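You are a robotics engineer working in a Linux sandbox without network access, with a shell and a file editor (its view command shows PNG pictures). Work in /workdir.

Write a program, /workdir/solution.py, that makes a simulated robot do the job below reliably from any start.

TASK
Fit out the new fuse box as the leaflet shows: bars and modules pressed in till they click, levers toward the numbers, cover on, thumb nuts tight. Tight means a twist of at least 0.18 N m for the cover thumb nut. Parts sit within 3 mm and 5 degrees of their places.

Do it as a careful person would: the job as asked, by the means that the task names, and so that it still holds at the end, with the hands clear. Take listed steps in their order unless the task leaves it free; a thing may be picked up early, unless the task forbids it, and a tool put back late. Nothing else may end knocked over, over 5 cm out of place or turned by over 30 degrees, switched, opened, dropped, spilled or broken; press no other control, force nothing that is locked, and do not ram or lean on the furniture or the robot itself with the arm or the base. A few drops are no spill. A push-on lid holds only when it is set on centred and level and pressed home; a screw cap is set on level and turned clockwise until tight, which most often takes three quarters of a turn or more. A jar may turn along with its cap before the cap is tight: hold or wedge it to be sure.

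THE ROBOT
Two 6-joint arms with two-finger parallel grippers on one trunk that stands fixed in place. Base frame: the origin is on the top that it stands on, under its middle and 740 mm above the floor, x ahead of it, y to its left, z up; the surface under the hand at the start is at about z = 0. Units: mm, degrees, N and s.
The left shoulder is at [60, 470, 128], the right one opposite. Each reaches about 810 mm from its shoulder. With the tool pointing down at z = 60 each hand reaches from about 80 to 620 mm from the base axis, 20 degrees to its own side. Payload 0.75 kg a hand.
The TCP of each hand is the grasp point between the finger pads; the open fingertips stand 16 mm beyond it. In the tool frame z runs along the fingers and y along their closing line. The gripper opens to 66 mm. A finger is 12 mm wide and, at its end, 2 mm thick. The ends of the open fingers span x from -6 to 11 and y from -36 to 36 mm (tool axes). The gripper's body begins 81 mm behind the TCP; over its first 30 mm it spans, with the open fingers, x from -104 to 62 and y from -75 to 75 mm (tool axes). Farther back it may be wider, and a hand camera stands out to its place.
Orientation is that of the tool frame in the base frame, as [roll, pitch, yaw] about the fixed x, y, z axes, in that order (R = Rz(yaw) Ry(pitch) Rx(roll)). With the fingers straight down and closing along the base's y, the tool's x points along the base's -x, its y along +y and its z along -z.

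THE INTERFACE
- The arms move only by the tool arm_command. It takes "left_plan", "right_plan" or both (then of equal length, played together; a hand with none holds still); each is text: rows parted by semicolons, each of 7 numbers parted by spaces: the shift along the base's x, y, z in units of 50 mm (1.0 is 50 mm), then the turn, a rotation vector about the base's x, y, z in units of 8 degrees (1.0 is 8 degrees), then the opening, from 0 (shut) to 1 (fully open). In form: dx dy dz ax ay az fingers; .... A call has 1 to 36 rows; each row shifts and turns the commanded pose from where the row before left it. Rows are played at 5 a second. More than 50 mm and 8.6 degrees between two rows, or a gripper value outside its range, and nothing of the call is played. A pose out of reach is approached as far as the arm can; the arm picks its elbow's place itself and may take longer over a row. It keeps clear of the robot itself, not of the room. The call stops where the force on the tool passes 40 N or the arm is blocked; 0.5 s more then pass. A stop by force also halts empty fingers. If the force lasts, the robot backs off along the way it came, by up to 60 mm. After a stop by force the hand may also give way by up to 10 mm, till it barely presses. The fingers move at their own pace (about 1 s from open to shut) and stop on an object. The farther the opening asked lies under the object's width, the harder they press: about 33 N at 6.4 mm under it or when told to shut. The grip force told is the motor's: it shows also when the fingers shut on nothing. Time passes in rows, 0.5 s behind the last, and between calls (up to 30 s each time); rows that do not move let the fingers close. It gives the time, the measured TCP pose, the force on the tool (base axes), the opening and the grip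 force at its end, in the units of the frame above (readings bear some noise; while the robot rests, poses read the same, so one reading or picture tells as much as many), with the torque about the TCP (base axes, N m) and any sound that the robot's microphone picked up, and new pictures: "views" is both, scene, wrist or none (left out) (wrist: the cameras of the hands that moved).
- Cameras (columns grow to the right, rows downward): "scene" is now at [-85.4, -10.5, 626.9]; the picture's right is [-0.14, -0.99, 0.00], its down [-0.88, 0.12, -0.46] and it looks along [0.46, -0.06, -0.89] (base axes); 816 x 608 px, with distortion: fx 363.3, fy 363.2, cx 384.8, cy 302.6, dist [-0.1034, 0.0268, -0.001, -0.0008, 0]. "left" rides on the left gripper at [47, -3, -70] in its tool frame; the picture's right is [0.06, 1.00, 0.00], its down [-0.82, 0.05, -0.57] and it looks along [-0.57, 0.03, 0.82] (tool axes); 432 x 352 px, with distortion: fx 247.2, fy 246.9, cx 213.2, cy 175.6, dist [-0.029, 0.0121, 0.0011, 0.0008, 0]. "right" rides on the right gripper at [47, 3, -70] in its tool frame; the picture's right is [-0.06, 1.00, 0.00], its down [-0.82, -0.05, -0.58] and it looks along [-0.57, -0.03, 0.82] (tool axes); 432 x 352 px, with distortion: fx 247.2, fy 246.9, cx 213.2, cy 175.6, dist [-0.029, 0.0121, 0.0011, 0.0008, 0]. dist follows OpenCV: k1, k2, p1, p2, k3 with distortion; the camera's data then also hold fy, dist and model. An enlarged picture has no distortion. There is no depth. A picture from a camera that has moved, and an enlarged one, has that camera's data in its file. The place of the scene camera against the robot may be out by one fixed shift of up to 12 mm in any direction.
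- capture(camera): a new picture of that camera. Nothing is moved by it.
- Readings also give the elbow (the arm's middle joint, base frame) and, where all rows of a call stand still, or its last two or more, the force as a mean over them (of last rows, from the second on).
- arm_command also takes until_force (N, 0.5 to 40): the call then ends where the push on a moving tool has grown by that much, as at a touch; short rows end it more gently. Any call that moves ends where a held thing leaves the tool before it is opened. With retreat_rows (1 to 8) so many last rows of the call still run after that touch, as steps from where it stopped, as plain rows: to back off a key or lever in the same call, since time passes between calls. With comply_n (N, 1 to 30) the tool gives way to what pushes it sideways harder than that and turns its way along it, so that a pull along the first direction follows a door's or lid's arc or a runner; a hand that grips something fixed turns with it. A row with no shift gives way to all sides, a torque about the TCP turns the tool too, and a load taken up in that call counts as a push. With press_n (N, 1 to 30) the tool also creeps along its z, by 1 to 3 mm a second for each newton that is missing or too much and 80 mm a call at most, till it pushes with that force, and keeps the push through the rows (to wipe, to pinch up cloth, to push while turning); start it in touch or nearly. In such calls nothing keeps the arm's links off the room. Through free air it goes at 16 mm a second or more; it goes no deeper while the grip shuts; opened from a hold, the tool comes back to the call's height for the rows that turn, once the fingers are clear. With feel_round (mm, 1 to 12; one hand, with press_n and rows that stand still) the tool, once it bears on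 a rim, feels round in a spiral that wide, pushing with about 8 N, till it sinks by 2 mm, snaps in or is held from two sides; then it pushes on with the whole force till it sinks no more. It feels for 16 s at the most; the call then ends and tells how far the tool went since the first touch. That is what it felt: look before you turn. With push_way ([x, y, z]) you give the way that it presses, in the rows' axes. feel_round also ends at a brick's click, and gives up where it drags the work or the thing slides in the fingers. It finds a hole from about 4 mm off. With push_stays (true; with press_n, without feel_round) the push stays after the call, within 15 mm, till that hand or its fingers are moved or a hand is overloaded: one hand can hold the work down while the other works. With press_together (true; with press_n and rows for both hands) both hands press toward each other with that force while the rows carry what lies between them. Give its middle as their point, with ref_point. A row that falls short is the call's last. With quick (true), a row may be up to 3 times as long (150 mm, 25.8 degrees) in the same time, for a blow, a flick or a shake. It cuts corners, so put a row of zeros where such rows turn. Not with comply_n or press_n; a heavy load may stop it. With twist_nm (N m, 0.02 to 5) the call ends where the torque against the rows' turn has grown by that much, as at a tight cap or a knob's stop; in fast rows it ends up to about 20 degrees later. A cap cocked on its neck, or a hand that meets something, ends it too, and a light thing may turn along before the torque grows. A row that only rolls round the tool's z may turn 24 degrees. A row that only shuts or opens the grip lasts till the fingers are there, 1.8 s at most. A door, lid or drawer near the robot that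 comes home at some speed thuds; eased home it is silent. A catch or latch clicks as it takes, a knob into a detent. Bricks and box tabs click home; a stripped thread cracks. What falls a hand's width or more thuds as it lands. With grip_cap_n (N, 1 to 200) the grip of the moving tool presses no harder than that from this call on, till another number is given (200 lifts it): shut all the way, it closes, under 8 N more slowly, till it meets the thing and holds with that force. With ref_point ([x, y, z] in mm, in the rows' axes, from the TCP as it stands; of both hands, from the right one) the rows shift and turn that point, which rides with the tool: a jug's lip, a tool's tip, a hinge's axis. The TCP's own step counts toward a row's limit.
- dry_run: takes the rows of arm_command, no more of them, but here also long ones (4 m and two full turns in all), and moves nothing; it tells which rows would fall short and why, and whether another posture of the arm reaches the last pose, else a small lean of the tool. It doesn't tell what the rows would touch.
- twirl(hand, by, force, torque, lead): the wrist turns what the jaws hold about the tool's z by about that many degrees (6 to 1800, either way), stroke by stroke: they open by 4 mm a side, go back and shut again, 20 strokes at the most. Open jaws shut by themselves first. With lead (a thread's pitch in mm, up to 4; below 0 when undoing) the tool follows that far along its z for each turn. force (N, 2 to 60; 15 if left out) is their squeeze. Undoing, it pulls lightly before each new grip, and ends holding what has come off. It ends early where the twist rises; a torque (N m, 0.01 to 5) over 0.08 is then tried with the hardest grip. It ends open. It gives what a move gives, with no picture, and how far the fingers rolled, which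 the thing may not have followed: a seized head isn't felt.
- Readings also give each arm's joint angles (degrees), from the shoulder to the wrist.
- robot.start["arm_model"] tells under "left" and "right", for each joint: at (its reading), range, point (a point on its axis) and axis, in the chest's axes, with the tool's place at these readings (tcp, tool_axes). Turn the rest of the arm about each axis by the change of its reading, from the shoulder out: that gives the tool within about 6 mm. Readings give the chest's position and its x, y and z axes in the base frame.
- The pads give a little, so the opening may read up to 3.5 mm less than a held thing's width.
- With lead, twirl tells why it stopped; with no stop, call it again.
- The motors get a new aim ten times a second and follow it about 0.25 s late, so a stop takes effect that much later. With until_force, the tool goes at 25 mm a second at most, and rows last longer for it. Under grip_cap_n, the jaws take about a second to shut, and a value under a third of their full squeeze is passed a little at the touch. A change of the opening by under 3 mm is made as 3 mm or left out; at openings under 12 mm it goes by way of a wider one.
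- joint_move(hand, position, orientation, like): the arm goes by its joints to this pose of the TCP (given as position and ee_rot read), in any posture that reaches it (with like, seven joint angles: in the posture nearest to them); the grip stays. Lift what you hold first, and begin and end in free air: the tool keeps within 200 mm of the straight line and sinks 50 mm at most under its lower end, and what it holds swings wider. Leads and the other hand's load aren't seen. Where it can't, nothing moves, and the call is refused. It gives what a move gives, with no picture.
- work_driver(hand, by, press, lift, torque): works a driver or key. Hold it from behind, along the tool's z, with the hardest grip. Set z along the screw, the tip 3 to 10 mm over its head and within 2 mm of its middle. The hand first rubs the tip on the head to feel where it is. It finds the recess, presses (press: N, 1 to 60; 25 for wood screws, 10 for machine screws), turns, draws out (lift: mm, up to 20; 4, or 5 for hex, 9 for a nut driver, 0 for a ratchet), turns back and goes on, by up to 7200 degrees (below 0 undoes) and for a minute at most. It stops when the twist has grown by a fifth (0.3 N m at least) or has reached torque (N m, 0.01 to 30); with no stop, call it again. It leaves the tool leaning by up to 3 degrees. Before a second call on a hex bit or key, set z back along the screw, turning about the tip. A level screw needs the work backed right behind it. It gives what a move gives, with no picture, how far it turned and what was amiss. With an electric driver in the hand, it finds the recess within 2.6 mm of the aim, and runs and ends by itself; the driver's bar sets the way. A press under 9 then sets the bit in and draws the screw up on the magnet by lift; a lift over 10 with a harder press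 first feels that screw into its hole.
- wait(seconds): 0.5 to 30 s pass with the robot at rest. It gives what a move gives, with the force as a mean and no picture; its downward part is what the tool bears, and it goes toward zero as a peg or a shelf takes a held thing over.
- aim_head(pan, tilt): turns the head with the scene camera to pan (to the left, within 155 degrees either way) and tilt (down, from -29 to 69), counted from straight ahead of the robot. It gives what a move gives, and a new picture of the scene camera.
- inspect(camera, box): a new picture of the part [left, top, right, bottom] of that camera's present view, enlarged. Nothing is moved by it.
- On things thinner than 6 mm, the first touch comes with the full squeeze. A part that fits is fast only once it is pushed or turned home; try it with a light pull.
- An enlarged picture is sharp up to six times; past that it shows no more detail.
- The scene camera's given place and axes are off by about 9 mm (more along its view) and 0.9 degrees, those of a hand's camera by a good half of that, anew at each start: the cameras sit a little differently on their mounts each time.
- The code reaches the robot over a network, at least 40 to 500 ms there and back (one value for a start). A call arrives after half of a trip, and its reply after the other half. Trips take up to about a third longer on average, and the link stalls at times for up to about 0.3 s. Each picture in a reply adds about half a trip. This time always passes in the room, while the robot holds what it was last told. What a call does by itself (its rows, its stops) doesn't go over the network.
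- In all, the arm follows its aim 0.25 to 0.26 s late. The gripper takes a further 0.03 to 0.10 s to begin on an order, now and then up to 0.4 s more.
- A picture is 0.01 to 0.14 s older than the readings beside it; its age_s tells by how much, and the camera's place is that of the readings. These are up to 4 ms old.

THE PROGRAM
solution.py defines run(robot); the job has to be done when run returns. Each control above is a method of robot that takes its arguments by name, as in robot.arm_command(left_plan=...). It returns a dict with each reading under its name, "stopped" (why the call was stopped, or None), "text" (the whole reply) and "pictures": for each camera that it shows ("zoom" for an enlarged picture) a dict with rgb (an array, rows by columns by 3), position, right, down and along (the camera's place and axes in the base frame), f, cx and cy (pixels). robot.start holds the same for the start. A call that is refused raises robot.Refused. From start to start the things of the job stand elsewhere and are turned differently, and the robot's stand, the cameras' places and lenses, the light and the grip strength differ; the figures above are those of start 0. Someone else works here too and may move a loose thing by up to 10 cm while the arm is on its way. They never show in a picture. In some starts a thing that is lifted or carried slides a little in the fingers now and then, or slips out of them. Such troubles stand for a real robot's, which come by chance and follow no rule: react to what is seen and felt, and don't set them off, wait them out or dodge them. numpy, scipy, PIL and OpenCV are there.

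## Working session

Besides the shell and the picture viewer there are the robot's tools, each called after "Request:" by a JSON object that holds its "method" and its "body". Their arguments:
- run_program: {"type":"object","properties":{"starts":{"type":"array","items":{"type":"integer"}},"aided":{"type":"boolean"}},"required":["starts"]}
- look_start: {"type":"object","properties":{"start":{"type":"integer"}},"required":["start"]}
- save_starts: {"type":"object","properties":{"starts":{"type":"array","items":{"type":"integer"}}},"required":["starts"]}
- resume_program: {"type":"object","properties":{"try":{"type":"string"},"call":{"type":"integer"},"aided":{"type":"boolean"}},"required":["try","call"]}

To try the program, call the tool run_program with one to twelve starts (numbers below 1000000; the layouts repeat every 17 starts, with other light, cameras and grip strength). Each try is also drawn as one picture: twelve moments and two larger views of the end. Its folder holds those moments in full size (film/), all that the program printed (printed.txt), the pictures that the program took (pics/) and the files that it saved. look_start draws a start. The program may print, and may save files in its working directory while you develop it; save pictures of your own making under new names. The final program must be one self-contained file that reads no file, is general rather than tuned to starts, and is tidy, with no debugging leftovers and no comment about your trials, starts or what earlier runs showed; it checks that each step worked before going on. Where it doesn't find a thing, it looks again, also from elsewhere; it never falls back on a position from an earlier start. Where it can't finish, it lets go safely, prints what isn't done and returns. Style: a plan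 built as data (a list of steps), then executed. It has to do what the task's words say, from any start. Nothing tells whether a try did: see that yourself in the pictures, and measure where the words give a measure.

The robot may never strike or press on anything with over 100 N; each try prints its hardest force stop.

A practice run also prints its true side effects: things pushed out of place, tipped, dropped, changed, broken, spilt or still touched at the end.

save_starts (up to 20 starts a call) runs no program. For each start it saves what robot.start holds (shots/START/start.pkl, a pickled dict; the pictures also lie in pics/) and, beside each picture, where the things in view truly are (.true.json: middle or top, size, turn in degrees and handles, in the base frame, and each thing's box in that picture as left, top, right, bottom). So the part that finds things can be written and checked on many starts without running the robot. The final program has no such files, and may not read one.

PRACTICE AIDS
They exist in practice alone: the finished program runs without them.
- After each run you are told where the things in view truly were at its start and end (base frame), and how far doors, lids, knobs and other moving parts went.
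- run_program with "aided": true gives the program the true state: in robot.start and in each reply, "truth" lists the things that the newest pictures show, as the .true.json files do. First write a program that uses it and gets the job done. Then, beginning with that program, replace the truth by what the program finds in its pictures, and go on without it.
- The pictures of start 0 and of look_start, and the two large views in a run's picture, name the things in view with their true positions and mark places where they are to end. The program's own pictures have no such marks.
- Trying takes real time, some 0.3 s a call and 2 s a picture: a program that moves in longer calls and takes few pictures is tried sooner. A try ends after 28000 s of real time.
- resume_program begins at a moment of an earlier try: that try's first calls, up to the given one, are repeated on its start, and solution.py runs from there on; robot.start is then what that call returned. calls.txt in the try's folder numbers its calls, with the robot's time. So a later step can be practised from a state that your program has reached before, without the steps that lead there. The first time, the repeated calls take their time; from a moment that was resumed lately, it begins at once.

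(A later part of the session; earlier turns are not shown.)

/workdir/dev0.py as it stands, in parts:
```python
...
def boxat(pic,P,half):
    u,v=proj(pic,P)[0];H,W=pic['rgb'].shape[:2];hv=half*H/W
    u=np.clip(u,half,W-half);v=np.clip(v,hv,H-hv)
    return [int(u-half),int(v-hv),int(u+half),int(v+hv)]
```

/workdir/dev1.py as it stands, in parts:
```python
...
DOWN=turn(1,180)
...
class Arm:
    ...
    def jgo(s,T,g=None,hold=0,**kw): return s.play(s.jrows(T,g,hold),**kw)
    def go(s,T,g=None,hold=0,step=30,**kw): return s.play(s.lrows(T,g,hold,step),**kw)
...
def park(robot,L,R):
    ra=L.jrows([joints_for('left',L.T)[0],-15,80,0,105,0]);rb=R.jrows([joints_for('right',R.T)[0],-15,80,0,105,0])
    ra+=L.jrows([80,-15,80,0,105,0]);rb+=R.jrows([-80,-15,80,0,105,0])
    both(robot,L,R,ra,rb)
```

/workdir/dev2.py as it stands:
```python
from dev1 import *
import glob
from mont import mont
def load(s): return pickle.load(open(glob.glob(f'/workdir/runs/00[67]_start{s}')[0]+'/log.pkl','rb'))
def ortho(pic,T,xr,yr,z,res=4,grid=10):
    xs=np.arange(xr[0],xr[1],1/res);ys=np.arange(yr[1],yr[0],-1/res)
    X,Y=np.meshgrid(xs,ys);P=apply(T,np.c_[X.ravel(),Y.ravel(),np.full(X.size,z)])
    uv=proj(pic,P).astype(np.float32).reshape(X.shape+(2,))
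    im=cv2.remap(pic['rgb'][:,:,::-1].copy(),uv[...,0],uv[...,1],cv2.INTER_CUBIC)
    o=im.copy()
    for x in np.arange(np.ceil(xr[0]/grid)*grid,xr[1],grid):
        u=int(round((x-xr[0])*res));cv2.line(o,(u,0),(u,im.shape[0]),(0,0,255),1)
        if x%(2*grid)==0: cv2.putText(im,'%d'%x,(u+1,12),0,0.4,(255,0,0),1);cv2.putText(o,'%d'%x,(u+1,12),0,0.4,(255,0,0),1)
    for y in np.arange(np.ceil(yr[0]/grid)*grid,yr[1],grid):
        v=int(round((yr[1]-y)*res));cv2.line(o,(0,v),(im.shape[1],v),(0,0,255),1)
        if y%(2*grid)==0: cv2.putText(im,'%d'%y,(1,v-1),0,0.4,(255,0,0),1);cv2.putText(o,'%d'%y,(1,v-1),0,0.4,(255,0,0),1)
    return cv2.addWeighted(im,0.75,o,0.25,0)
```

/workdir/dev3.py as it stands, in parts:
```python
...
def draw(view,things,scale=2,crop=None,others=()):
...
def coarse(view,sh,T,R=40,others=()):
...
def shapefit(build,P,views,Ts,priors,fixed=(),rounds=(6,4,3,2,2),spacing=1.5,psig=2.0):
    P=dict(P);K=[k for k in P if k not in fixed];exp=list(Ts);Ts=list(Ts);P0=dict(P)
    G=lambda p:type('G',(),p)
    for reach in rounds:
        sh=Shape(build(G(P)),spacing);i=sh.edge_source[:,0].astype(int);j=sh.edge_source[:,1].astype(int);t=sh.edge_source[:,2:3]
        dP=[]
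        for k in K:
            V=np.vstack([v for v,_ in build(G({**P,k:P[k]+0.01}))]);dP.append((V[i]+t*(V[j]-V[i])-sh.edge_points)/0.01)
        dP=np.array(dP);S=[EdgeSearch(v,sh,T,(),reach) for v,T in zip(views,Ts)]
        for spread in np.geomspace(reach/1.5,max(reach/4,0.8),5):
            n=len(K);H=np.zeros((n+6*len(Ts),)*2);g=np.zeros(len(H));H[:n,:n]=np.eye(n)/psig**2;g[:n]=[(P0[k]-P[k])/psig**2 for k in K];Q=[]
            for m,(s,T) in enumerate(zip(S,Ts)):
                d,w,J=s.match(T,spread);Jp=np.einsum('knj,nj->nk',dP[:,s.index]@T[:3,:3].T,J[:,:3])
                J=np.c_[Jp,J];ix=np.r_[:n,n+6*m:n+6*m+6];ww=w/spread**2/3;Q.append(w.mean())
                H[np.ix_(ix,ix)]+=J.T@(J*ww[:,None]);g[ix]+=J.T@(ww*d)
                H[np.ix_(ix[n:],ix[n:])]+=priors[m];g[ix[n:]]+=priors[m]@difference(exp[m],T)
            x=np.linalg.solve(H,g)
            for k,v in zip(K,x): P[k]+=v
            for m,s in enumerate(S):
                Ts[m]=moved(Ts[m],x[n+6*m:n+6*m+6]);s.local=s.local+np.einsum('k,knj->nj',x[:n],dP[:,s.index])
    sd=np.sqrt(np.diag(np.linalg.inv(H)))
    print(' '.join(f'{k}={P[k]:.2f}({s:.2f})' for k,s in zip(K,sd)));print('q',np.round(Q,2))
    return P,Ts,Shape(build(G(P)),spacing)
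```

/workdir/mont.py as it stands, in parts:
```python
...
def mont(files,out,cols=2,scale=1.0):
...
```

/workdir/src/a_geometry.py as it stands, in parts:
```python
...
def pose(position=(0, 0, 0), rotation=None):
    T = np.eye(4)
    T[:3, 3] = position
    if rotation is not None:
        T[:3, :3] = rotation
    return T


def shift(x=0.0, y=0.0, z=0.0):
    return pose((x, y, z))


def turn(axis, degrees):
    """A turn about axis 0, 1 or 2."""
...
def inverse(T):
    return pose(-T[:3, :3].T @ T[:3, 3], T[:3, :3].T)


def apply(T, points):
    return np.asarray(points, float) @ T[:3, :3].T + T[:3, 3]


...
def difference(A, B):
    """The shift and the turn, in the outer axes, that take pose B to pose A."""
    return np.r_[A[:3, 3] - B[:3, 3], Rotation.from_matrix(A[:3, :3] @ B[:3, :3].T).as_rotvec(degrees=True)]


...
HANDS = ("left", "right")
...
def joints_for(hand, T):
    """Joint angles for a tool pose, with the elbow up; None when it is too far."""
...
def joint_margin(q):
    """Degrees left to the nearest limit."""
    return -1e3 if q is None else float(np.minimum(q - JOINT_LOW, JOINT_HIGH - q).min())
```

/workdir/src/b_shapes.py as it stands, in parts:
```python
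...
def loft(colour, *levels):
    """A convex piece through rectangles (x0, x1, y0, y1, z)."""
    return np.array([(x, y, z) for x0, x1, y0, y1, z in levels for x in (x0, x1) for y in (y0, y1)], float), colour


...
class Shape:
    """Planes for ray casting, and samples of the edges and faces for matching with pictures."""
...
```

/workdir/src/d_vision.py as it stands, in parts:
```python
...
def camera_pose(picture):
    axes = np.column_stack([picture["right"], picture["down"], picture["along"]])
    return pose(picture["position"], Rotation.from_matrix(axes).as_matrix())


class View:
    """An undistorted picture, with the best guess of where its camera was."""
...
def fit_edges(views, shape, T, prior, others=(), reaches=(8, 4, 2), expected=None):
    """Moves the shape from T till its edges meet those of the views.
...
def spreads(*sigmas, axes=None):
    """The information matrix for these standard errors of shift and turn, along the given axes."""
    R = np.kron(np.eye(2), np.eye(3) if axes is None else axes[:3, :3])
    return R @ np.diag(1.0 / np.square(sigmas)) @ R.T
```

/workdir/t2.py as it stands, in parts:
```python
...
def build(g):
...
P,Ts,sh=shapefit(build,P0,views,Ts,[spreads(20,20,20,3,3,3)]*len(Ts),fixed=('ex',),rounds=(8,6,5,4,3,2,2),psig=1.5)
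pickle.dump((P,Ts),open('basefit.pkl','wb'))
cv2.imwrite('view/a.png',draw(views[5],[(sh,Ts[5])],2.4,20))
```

View /workdir/view/a.png

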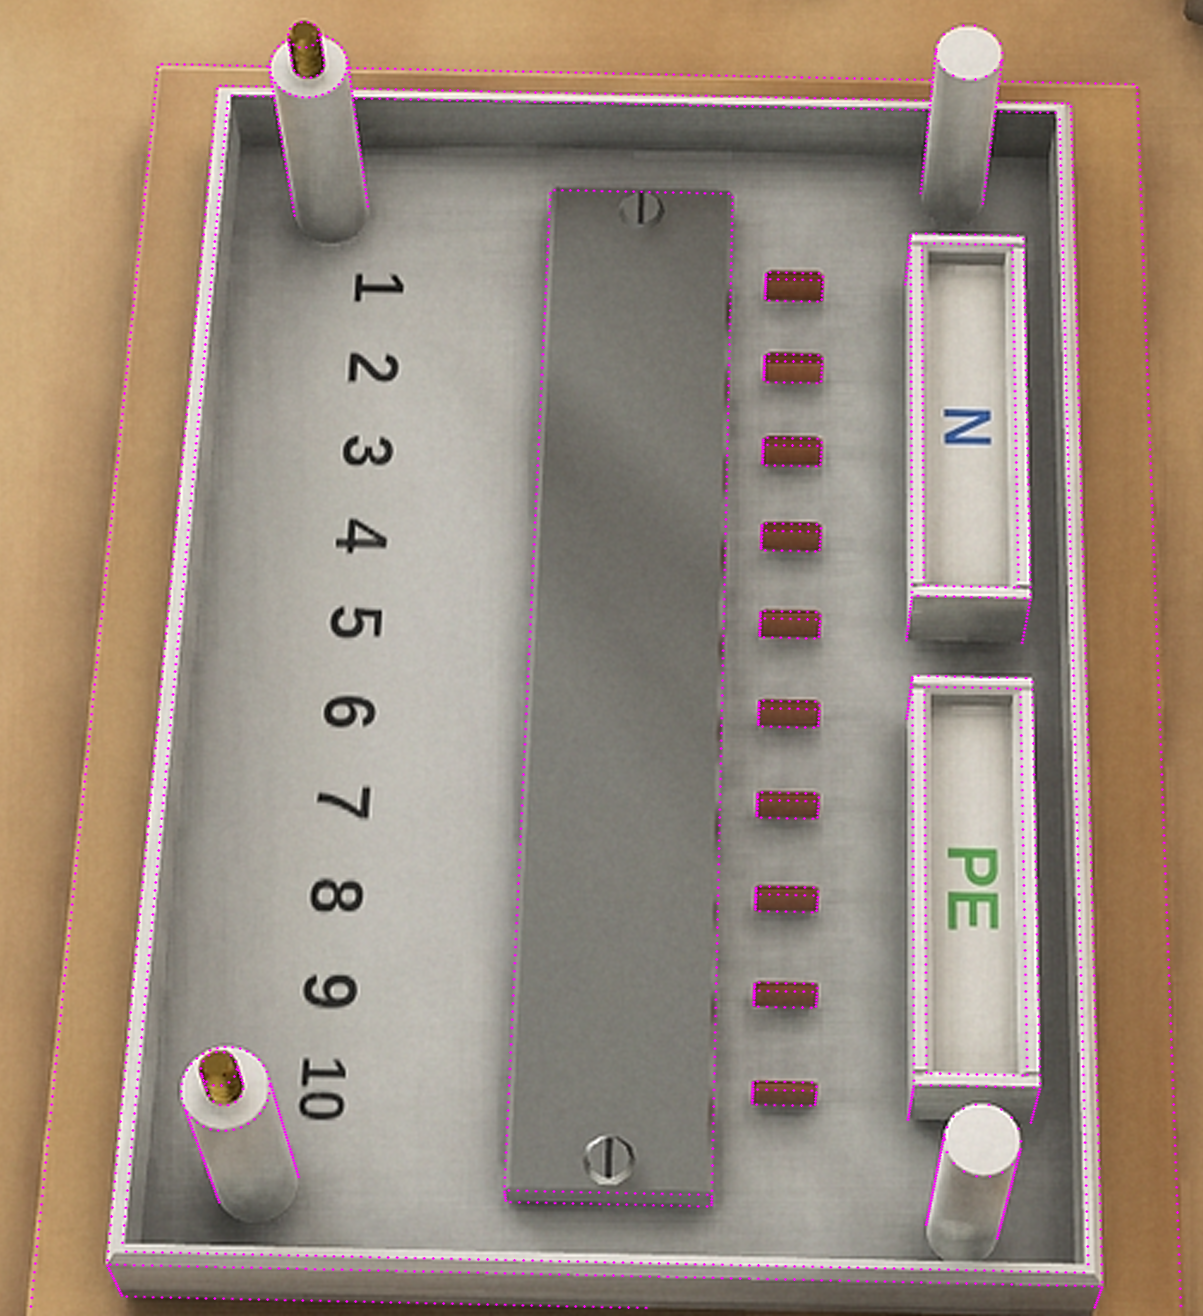

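```bash
cd /workdir
cat > solution.py <<'EOF'
import sys; sys.path.insert(0,'/workdir')
from dev1 import *
def run(robot):
    A={h:Arm(robot,h) for h in HANDS}
    park(robot,A['left'],A['right'])
    r=robot.capture(camera='scene'); sc=r['pictures']['scene']; out={'scene':sc,'truth':r['truth'],'start':robot.start,'zoom':[],'wrist':[],'fing':[]}
    base=out['truth'][0]; B=shift(*base['centre'][:2],0)@turn(2,base['yaw'])
    for t in out['truth'][:2]:
        out['zoom'].append((t,robot.inspect(camera='scene',box=boxat(sc,np.array(t['centre']),110*sc['f']/420))['pictures']['zoom']))
    rng=np.random.default_rng(1)
    for h,a in A.items():
        s=1 if h=='left' else -1
        a.jgo([-30*s,-15,80,0,105,0])
        n=0
        while n<22:
            lean=turn(2,rng.uniform(0,360));lean=lean@turn(1,rng.choice([0,0,15,30,40]))@inverse(lean)
            T=pose(apply(B,[rng.uniform(-90,90),rng.uniform(-40,40),rng.uniform(135,190)]))@lean@turn(2,rng.uniform(0,360))@DOWN
            q=joints_for(h,T)
            if joint_margin(q)<5: continue
            pts=apply(T,[(x,y,z) for x in(-104,62) for y in(-75,75) for z in(-81,-130)])
            if pts[:,2].min()<125 or pts[:,0].max()>470 or pts[:,0].min()<70: continue
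            cam=apply(T,[47,0,-70]);d=T[:3,:3]@np.array([-0.45,0,0.89]);hit=apply(inverse(B),cam+d*(25-cam[2])/d[2])
            if abs(hit[0])>130 or abs(hit[1])>90: continue
            n+=1
            a.jgo(T,hold=1)
            out['wrist'].append((h,a.r,a.T,robot.inspect(camera=h,box=[0,0,432,352])['pictures']['zoom']))
            if n%4==0:
                for d in ([0,0,-12],[0,0,12],[10,0,0],[-10,0,0]):
                    a.go(pose(d)@a.T,hold=1)
                    out['wrist'].append((h,a.r,a.T,robot.inspect(camera=h,box=[0,0,432,352])['pictures']['zoom']))
        a.jgo([-10*s,0,90,0,90,0])
        for g in (1,0.7,0.4,0.15):
            a.go(a.T,g,hold=4)
            out['fing'].append((h,a.r,[robot.inspect(camera=h,box=b)['pictures']['zoom'] for b in ([0,0,432,352],[108,88,324,264])]))
        a.jgo([80*s,-15,80,0,105,0],1)
    pickle.dump(out,open('log.pkl','wb'))
EOF
```

```text
(no output)
```

Request:
{"method": "run_program", "body": {"starts": [27,30,31], "aided": true}}

```text
start 27: the program ran to its end; ended at 365 s after 207 calls; force stops 0; side effects: none; picture: runs/008_start27/film.png
truly, at the start (base frame, mm): fuse box base middle [218.0, -38.0, 42.0], turned 1.0 degrees; fuse box cover middle [178.0, 239.0, 31.0], turned -81.0 degrees; neutral terminal bar middle [599.0, 286.0, 7.0], turned 84.0 degrees; earth terminal bar middle [364.0, 284.0, 7.0], turned -148.0 degrees; main switch middle [415.0, -265.0, 18.0], turned -66.0 degrees; earth leakage switch middle [552.0, -373.0, 18.0], turned 159.0 degrees; circuit breaker middle [226.0, -318.0, 37.0], turned -91.0 degrees; circuit breaker middle [207.0, -197.0, 37.0], turned -96.0 degrees; circuit breaker middle [252.0, -443.0, 37.0], turned -107.0 degrees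; circuit breaker middle [260.0, -256.0, 37.0], turned -124.0 degrees; circuit breaker middle [263.0, -385.0, 37.0], turned -70.0 degrees; blank module middle [441.0, -498.0, 9.0], turned -170.0 degrees; cover thumb nut middle [451.0, 130.0, 9.0], turned 0.0 degrees; cover thumb nut middle [330.0, -215.0, 9.0], turned 113.0 degrees; fuse box leaflet middle [590.0, -18.0, 133.0], turned -91.0 degrees; line cleat middle [370.0, 425.0, 13.0], turned -84.0 degrees
truly, at the end (base frame, mm): fuse box base middle [218.0, -38.0, 42.0], turned 1.0 degrees; fuse box cover middle [178.0, 239.0, 31.0], turned -81.0 degrees; neutral terminal bar middle [599.0, 286.0, 7.0], turned 84.0 degrees; earth terminal bar middle [364.0, 284.0, 7.0], turned -148.0 degrees; main switch middle [415.0, -265.0, 18.0], turned -66.0 degrees; earth leakage switch middle [552.0, -373.0, 18.0], turned 159.0 degrees; circuit breaker middle [226.0, -318.0, 37.0], turned -91.0 degrees; circuit breaker middle [207.0, -197.0, 37.0], turned -96.0 degrees; circuit breaker middle [252.0, -443.0, 37.0], turned -107.0 degrees; circuit breaker middle [260.0, -256.0, 37.0], turned -124.0 degrees; circuit breaker middle [263.0, -385.0, 37.0], turned -70.0 degrees; blank module middle [441.0, -498.0, 9.0], turned -170.0 degrees; cover thumb nut middle [451.0, 130.0, 9.0], turned 0.0 degrees; cover thumb nut middle [330.0, -215.0, 9.0], turned 113.0 degrees; gearbox thumb nut middle [190.0, -752.0, 53.0], turned -90.0 degrees; gearbox cover middle [230.0, -751.0, 53.0], turned -90.0 degrees

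start 30: the program ran to its end; ended at 248 s after 202 calls; force stops 0; side effects: none; picture: runs/008_start30/film.png
truly, at the start (base frame, mm): fuse box base middle [198.0, -52.0, 42.0], turned -90.0 degrees; fuse box cover middle [110.0, 251.0, 31.0], turned -161.0 degrees; neutral terminal bar middle [586.0, 323.0, 7.0], turned -72.0 degrees; earth terminal bar middle [348.0, 225.0, 7.0], turned -74.0 degrees; main switch middle [378.0, -366.0, 18.0], turned -8.0 degrees; earth leakage switch middle [315.0, -501.0, 18.0], turned -101.0 degrees; circuit breaker middle [242.0, -322.0, 37.0], turned -87.0 degrees; circuit breaker middle [217.0, -229.0, 37.0], turned -70.0 degrees; circuit breaker middle [270.0, -426.0, 37.0], turned -98.0 degrees; circuit breaker middle [244.0, -284.0, 37.0], turned -86.0 degrees; circuit breaker middle [203.0, -370.0, 37.0], turned -96.0 degrees; blank module middle [535.0, -286.0, 9.0], turned -151.0 degrees; cover thumb nut middle [416.0, 119.0, 9.0], turned 2.0 degrees; cover thumb nut middle [349.0, 55.0, 9.0], turned -68.0 degrees; fuse box leaflet middle [581.0, 16.0, 133.0], turned -90.0 degrees; line cleat middle [370.0, 425.0, 13.0], turned -84.0 degrees
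truly, at the end (base frame, mm): fuse box base middle [198.0, -52.0, 42.0], turned -90.0 degrees; fuse box cover middle [110.0, 251.0, 31.0], turned -161.0 degrees; neutral terminal bar middle [586.0, 323.0, 7.0], turned -72.0 degrees; earth terminal bar middle [348.0, 225.0, 7.0], turned -74.0 degrees; main switch middle [378.0, -366.0, 18.0], turned -8.0 degrees; earth leakage switch middle [315.0, -501.0, 18.0], turned -101.0 degrees; circuit breaker middle [242.0, -322.0, 37.0], turned -87.0 degrees; circuit breaker middle [217.0, -229.0, 37.0], turned -70.0 degrees; circuit breaker middle [270.0, -426.0, 37.0], turned -98.0 degrees; circuit breaker middle [244.0, -284.0, 37.0], turned -86.0 degrees; circuit breaker middle [203.0, -370.0, 37.0], turned -96.0 degrees; blank module middle [535.0, -286.0, 9.0], turned -151.0 degrees; cover thumb nut middle [416.0, 119.0, 9.0], turned 2.0 degrees; cover thumb nut middle [349.0, 55.0, 9.0], turned -68.0 degrees; gearbox thumb nut middle [190.0, -752.0, 53.0], turned -90.0 degrees; gearbox cover middle [230.0, -751.0, 53.0], turned -90.0 degrees

start 31: the program ran to its end; ended at 305 s after 207 calls; force stops 0; side effects: none; picture: runs/008_start31/film.png
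truly, at the start (base frame, mm): fuse box base middle [263.0, -30.0, 42.0], turned -88.0 degrees; fuse box cover middle [225.0, 258.0, 31.0], turned -84.0 degrees; neutral terminal bar middle [399.0, 320.0, 7.0], turned 138.0 degrees; earth terminal bar middle [405.0, 167.0, 7.0], turned 98.0 degrees; main switch middle [515.0, -284.0, 18.0], turned 0.0 degrees; earth leakage switch middle [399.0, -468.0, 18.0], turned 1.0 degrees; circuit breaker middle [164.0, -336.0, 37.0], turned -74.0 degrees; circuit breaker middle [214.0, -209.0, 37.0], turned -69.0 degrees; circuit breaker middle [244.0, -435.0, 37.0], turned -68.0 degrees; circuit breaker middle [289.0, -325.0, 37.0], turned -108.0 degrees; circuit breaker middle [266.0, -375.0, 37.0], turned -90.0 degrees; blank module middle [422.0, -308.0, 9.0], turned -175.0 degrees; cover thumb nut middle [439.0, 4.0, 9.0], turned 30.0 degrees; cover thumb nut middle [365.0, 246.0, 9.0], turned 90.0 degrees; fuse box leaflet middle [589.0, -5.0, 133.0], turned -90.0 degrees; line cleat middle [370.0, 425.0, 13.0], turned -84.0 degrees
truly, at the end (base frame, mm): fuse box base middle [263.0, -30.0, 42.0], turned -88.0 degrees; fuse box cover middle [225.0, 258.0, 31.0], turned -84.0 degrees; neutral terminal bar middle [399.0, 320.0, 7.0], turned 138.0 degrees; earth terminal bar middle [405.0, 167.0, 7.0], turned 98.0 degrees; main switch middle [515.0, -284.0, 18.0], turned 0.0 degrees; earth leakage switch middle [399.0, -468.0, 18.0], turned 1.0 degrees; circuit breaker middle [164.0, -336.0, 37.0], turned -74.0 degrees; circuit breaker middle [214.0, -209.0, 37.0], turned -69.0 degrees; circuit breaker middle [244.0, -435.0, 37.0], turned -68.0 degrees; circuit breaker middle [289.0, -325.0, 37.0], turned -108.0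 degrees; circuit breaker middle [266.0, -375.0, 37.0], turned -90.0 degrees; blank module middle [422.0, -308.0, 9.0], turned -175.0 degrees; cover thumb nut middle [439.0, 4.0, 9.0], turned 30.0 degrees; cover thumb nut middle [365.0, 246.0, 9.0], turned 90.0 degrees; gearbox thumb nut middle [190.0, -752.0, 53.0], turned -90.0 degrees; gearbox cover middle [230.0, -751.0, 53.0], turned -90.0 degrees
```

```bash
cd /workdir; ls -la --time-style=full-iso runs/008*/log.pkl runs/008*/solution.py; python3 -c "
from dev3 import *
L=pickle.load(open('runs/008_start30/log.pkl','rb'))
mont([p['rgb'][:,:,::-1] for h,r,ps in L['fing'][4:7] for p in ps],'view/a.png',2,1.7)
for h,r,ps in L['fing']: print(h,r[h+'_gripper_width'],[(p['f'],p['cx'],p['cy']) for p in ps],(inverse(rd(r,h))@camera_pose(ps[0]))[:3].round(3).tolist())
"
```

```text
-rw-r--r-- 1 agent agent 52538224 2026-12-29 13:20:56.207039737 +0000 runs/008_start27/log.pkl
-rw-r--r-- 1 agent agent     2081 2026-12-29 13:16:18.617994570 +0000 runs/008_start27/solution.py
-rw-r--r-- 1 agent agent 52538010 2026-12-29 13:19:49.083036905 +0000 runs/008_start30/log.pkl
-rw-r--r-- 1 agent agent     2081 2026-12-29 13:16:18.617695480 +0000 runs/008_start30/solution.py
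-rw-r--r-- 1 agent agent 52538060 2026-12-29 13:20:25.923038459 +0000 runs/008_start31/log.pkl
-rw-r--r-- 1 agent agent     2081 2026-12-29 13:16:18.981622640 +0000 runs/008_start31/solution.py
left 65.9 [(240.5, 215.1, 174.8), (485.8, 210.6, 174.1)] [[0.059, -0.816, -0.575, 46.983], [0.998, 0.048, 0.034, -3.085], [-0.0, -0.576, 0.818, -69.024]]
left 46.0 [(240.5, 215.1, 174.8), (485.8, 210.6, 174.1)] [[0.059, -0.816, -0.575, 46.901], [0.998, 0.049, 0.034, -3.191], [0.0, -0.576, 0.818, -68.984]]
left 26.0 [(240.5, 215.1, 174.8), (485.8, 210.6, 174.1)] [[0.059, -0.816, -0.575, 47.016], [0.998, 0.049, 0.034, -3.228], [0.001, -0.576, 0.818, -68.878]]
left 10.1 [(240.5, 215.1, 174.8), (485.8, 210.6, 174.1)] [[0.059, -0.816, -0.575, 46.982], [0.998, 0.049, 0.033, -3.184], [0.001, -0.576, 0.817, -68.886]]
right 65.9 [(240.5, 215.1, 174.8), (485.8, 210.6, 174.1)] [[-0.059, -0.816, -0.575, 48.507], [0.998, -0.048, -0.034, 2.7], [-0.0, -0.576, 0.817, -70.002]]
right 46.0 [(240.5, 215.1, 174.8), (485.8, 210.6, 174.1)] [[-0.059, -0.816, -0.575, 48.507], [0.998, -0.048, -0.034, 2.7], [0.0, -0.576, 0.817, -70.002]]
right 26.0 [(240.5, 215.1, 174.8), (485.8, 210.6, 174.1)] [[-0.061, -0.817, -0.574, 48.381], [0.998, -0.05, -0.034, 2.662], [-0.001, -0.575, 0.818, -70.09]]
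right 10.1 [(240.5, 215.1, 174.8), (485.8, 210.6, 174.1)] [[-0.06, -0.816, -0.574, 48.261], [0.998, -0.049, -0.035, 2.983], [0.001, -0.575, 0.818, -69.781]]
```

View /workdir/view/a.png

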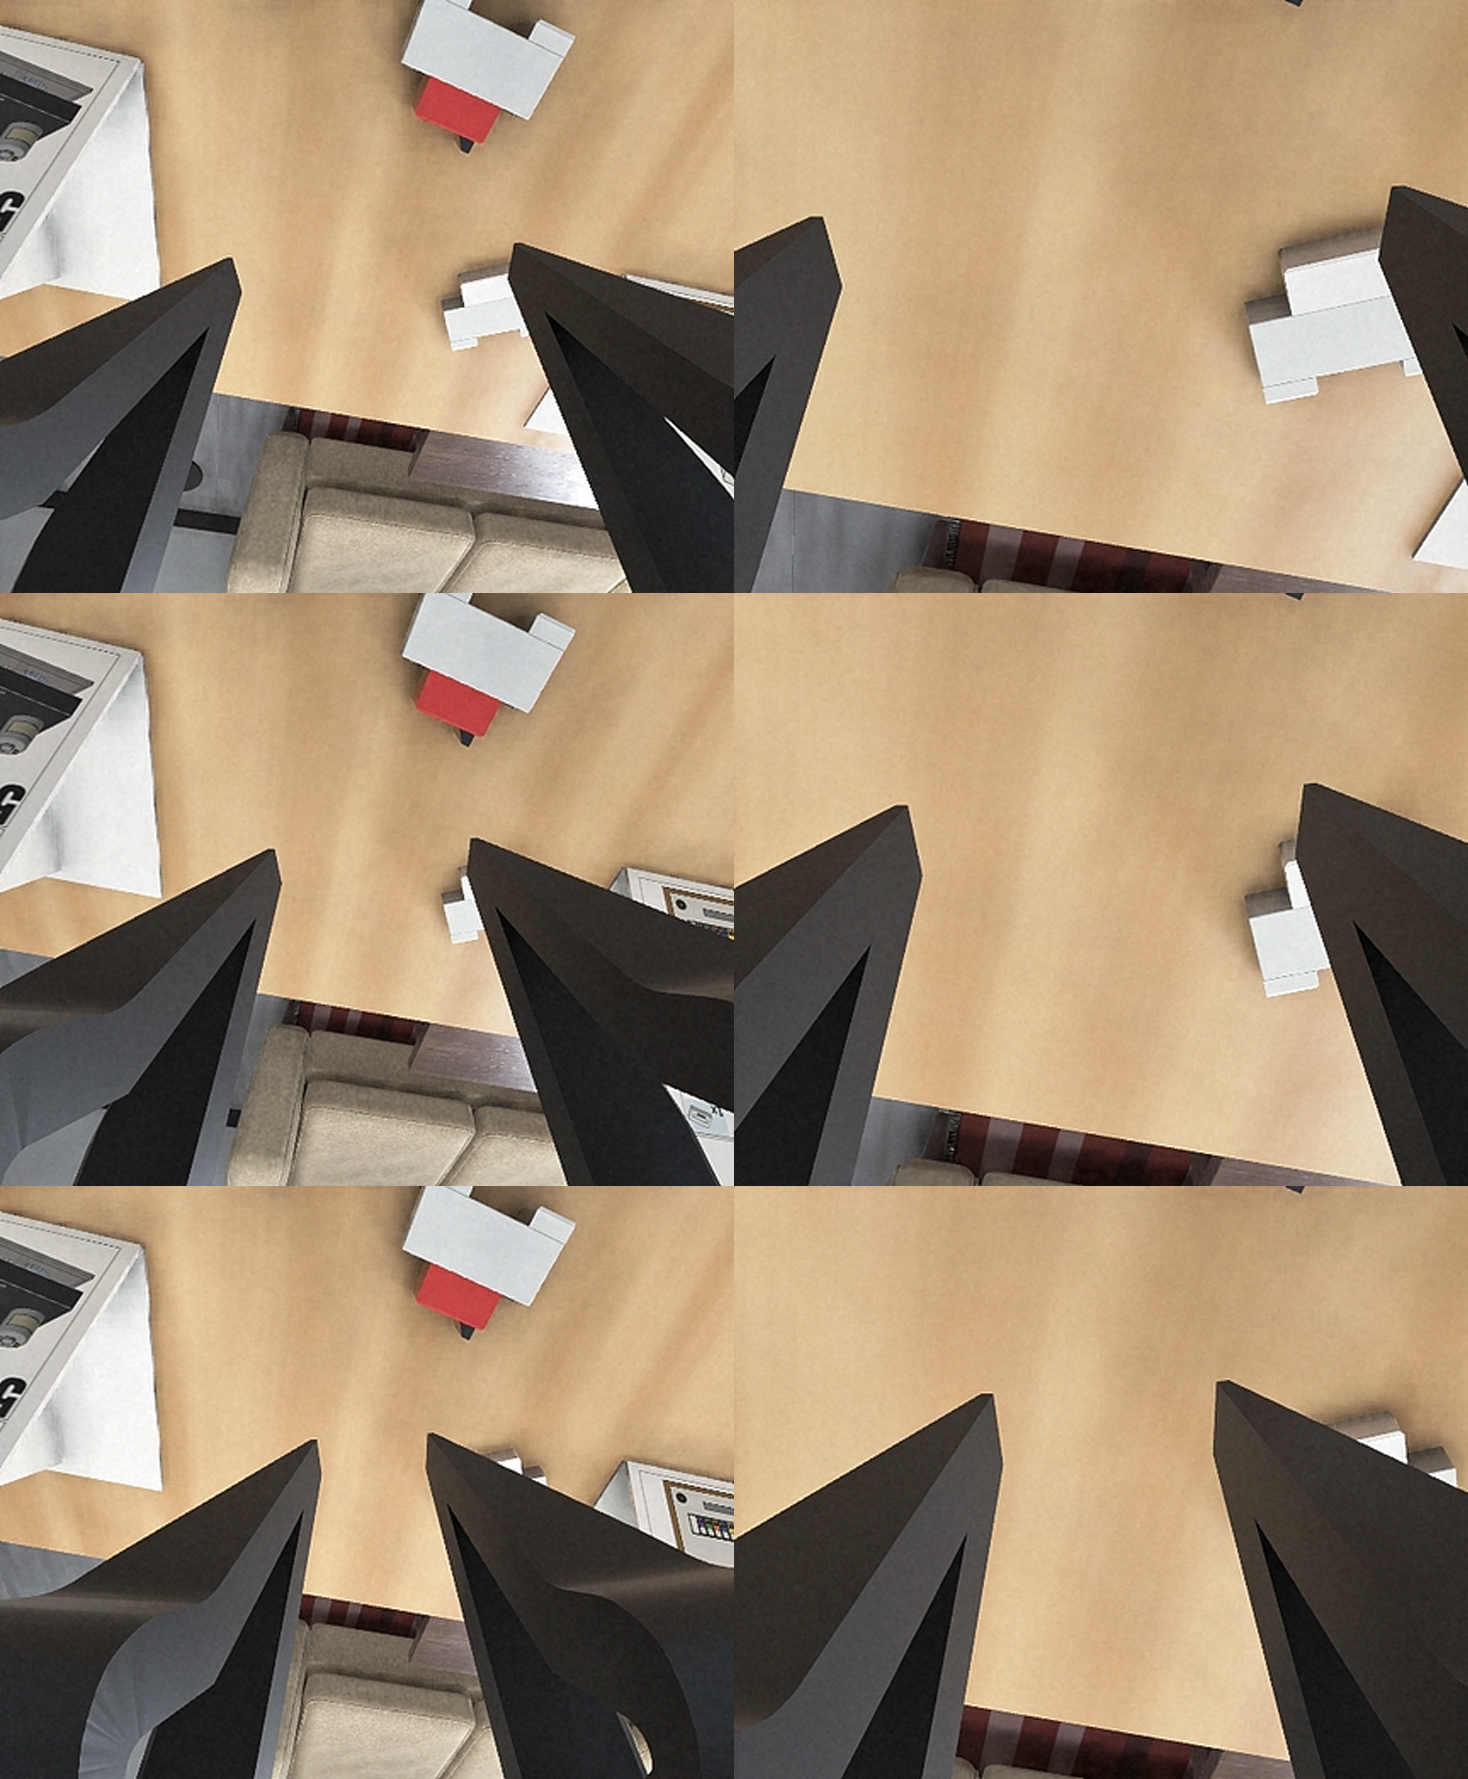

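```bash
cd /workdir; cat > t3.py <<'EOF'
from dev3 import *
src=open('t2.py').read();exec(src[src.index('P0=dict'):src.index('sh=Shape')])
P,_=pickle.load(open('basefit.pkl','rb'));P['st']=83
sh=Shape(build(type('G',(),P)),2.5)
def fingers(w,m=0): return Shape([loft('dark',(-3.5-m,8.5+m,*sorted((s*(w/2-m),s*(w/2+2+m))),16+m),(-18-m,26+m,*sorted((s*(w/2+1-m),s*(w/2+24+m))),-35),(-18-m,28+m,*sorted((s*(w/2+1-m),s*(w/2+24+m))),-60)) for s in(-1,1)],5)
F=fingers(66,3)
out=[]
for s in (27,30,31):
    L=pickle.load(open(f'runs/008_start{s}/log.pkl','rb'));t=L['truth'][0];B=shift(*t['centre'][:2],0)@turn(2,t['yaw'])
    for k,(h,r,cmd,p) in enumerate(L['wrist']):
        v=View(p);oth=[(F,rd(r,h))];best=None
        for a in (0,-3,3):
            C=v.T@turn(2,a)@inverse(v.T)
            T,sc=coarse(v,sh,C@B,44,oth)
            f=fit_edges([v],sh,T,spreads(15,15,15,4,4,4),oth,reaches=(10,6,4,2))
            if best is None or f.quality>best.quality: best=f
            if best.quality>0.68: break
        f=best;cam=B@inverse(f.T)@v.T
        e=difference(cam,v.T)
        if s==30 and k%3==0: print(s,k,h,round(f.quality,2),f.count,e.round(1),rq(r,h).round())
        out.append(dict(s=s,h=h,r=r,cmd=cmd,p=p,T=f.T,q=f.quality,n=f.count,info=f.information,B=B))
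pickle.dump(out,open('wristfit.pkl','wb'))
print(np.sort([round(o['q'],2) for o in out]))
mont([draw(View(o['p']),[(sh,o['T']),(F,rd(o['r'],o['h']))]) for o in out[90:170:20]],'view/a.png',2)
EOF
time python3 t3.py
```

```text
30 0 left 0.54 818 [-11.1  -2.3   2.5  -0.5  -3.9  -0.7] [-68.  36.  58. -18.  66. 123.]
30 3 left 0.62 1362 [-9.3 -8.1  3.1  0.5 -3.2 -0.9] [-73.  40.  42.  -1. 100.  76.]
30 6 left 0.58 1358 [-7.  -7.6  2.6  0.4 -2.6 -0.9] [-72.  40.  41.  -1. 100.  76.]
30 9 left 0.64 894 [-3.  -6.4  0.1 -0.6 -1.9 -0.9] [-79.  46.  34.  -6.  86. -79.]
30 12 left 0.45 1031 [14.4 -5.2  0.1  1.3  3.7 -1.7] [-61.  24.  82. -40.  75. -86.]
30 15 left 0.44 563 [14.7 -4.7  0.2  0.9  3.5 -1.5] [-61.  24.  80. -40.  76. -87.]
30 18 left 0.61 1221 [-10.9  -5.4   3.6   0.   -3.7  -0.5] [-74.  44.  30.  -0. 109. 121.]
30 21 left 0.61 629 [-7.6 -2.3 -1.4 -1.7 -3.5 -0.8] [ -80.   47.   34.    1.   99. -108.]
30 24 left 0.57 983 [-13.1  -6.7  -3.7   0.   -5.6  -1.6] [-71.  30.  63.  -0.  88. -40.]
30 27 left 0.61 652 [-6.9 -9.   2.5  0.8 -2.8 -1.3] [-70.  37.  50.  -1.  95.  69.]
30 30 left 0.59 645 [-7.2 -8.7  2.2  0.8 -2.7 -1.2] [-69.  38.  48.  -1.  96.  70.]
30 33 left 0.59 1278 [-8.1 -7.9  2.3  0.3 -2.8 -0.8] [-75.  39.  40.  -1. 102.  53.]
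30 36 left 0.6 493 [-5.8 -9.1 -0.6  0.8 -2.3 -1.2] [-67.  40.  47. -10. 107.  62.]
30 39 left 0.59 498 [-5.8 -9.3 -0.9  1.1 -2.2 -1.2] [-67.  41.  44. -10. 109.  62.]
30 42 right 0.72 588 [ 5.7  9.9 -5.1 -3.5 -2.5  5.1] [  73.   34.   54.    0.   94. -129.]
30 45 right 0.79 901 [ 4.6 -9.6 -4.4 -2.4 -2.6  5.4] [71. 30. 65.  1. 87. -1.]
30 48 right 0.81 880 [ 4.6 -9.3 -4.3 -2.5 -2.6  5.4] [70. 30. 64.  1. 87. -2.]
30 51 right 0.36 1157 [ 5.3 -1.4 -8.8  1.7 -3.7  3.8] [ 62.   2. 105.  16.  70. -66.]
30 54 right 0.58 800 [12.1 -4.8 -2.6 -1.  -0.4  3.9] [ 76.  47.  32. -14. 111. -94.]
30 57 right 0.56 831 [11.6 -6.3 -2.5 -0.7 -0.4  3.7] [ 76.  48.  27. -14. 114. -95.]
30 60 right 0.76 704 [-11.5   5.2  -6.   -0.6  -4.    5.7] [ 58.  36.  61.  38.  89. 127.]
30 63 right 0.55 1480 [  0.9 -10.7  -2.7  -1.5  -2.    4.8] [73. 20. 73.  0. 88. 48.]
30 66 right 0.8 975 [ 5.8 -4.5  5.9 -3.3 -1.1  4.2] [ 78.  20.  84. -28. 104. -17.]
30 69 right 0.8 777 [-5.6 -7.6 -4.3 -1.6 -2.1  5.6] [62. 14. 81. 10. 96. 58.]
30 72 right 0.82 738 [-4.7 -8.  -4.  -1.6 -1.8  5.6] [60. 14. 81. 10. 97. 58.]
30 75 right 0.71 715 [ -9.2   1.1 -10.3  -2.7  -3.6   5.3] [ 76.  24.  66.  -1.  90. 128.]
30 78 right 0.46 1096 [ 7.5 -4.4  0.2 -1.8  0.6  4. ] [76. 23. 74. -0. 82. 70.]
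30 81 right 0.49 1219 [ 6.1 -3.6  1.5 -2.1  0.3  3.9] [76. 23. 72. -0. 85. 70.]
[0.31 0.35 0.36 0.36 0.37 0.4  0.41 0.41 0.42 0.43 0.43 0.43 0.43 0.44
 0.44 0.44 0.44 0.45 0.45 0.45 0.45 0.46 0.47 0.47 0.49 0.49 0.49 0.49
 0.49 0.5  0.5  0.51 0.51 0.51 0.52 0.53 0.53 0.54 0.54 0.54 0.55 0.55
 0.55 0.55 0.56 0.56 0.56 0.56 0.56 0.56 0.56 0.57 0.57 0.57 0.57 0.58
 0.58 0.58 0.58 0.58 0.58 0.58 0.59 0.59 0.59 0.59 0.59 0.59 0.59 0.59
 0.59 0.59 0.59 0.59 0.6  0.6  0.6  0.6  0.6  0.6  0.6  0.6  0.6  0.6
 0.6  0.6  0.61 0.61 0.61 0.61 0.61 0.61 0.61 0.61 0.61 0.61 0.61 0.62
 0.62 0.62 0.62 0.62 0.63 0.63 0.64 0.64 0.64 0.64 0.64 0.64 0.65 0.65
 0.65 0.65 0.66 0.66 0.66 0.66 0.66 0.67 0.67 0.67 0.67 0.67 0.67 0.67
 0.68 0.68 0.68 0.68 0.68 0.68 0.68 0.68 0.68 0.68 0.68 0.68 0.68 0.68
 0.68 0.69 0.69 0.69 0.69 0.69 0.69 0.69 0.69 0.69 0.69 0.69 0.69 0.69
 0.69 0.7  0.7  0.7  0.7  0.7  0.7  0.7  0.7  0.7  0.7  0.7  0.7  0.7
 0.7  0.71 0.71 0.71 0.71 0.71 0.71 0.71 0.71 0.71 0.71 0.72 0.72 0.72
 0.72 0.72 0.72 0.72 0.72 0.72 0.72 0.72 0.72 0.72 0.72 0.72 0.72 0.72
 0.73 0.73 0.73 0.73 0.73 0.73 0.73 0.73 0.73 0.73 0.73 0.73 0.73 0.73
 0.73 0.73 0.73 0.74 0.74 0.74 0.74 0.74 0.74 0.74 0.74 0.74 0.74 0.75
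 0.75 0.75 0.75 0.75 0.75 0.75 0.75 0.76 0.76 0.76 0.76 0.77 0.77 0.77
 0.77 0.78 0.78 0.79 0.79 0.8  0.8  0.8  0.81 0.81 0.81 0.82 0.82 0.83]
real	0m49.615s
user	1m32.991s
sys	0m3.489s
```

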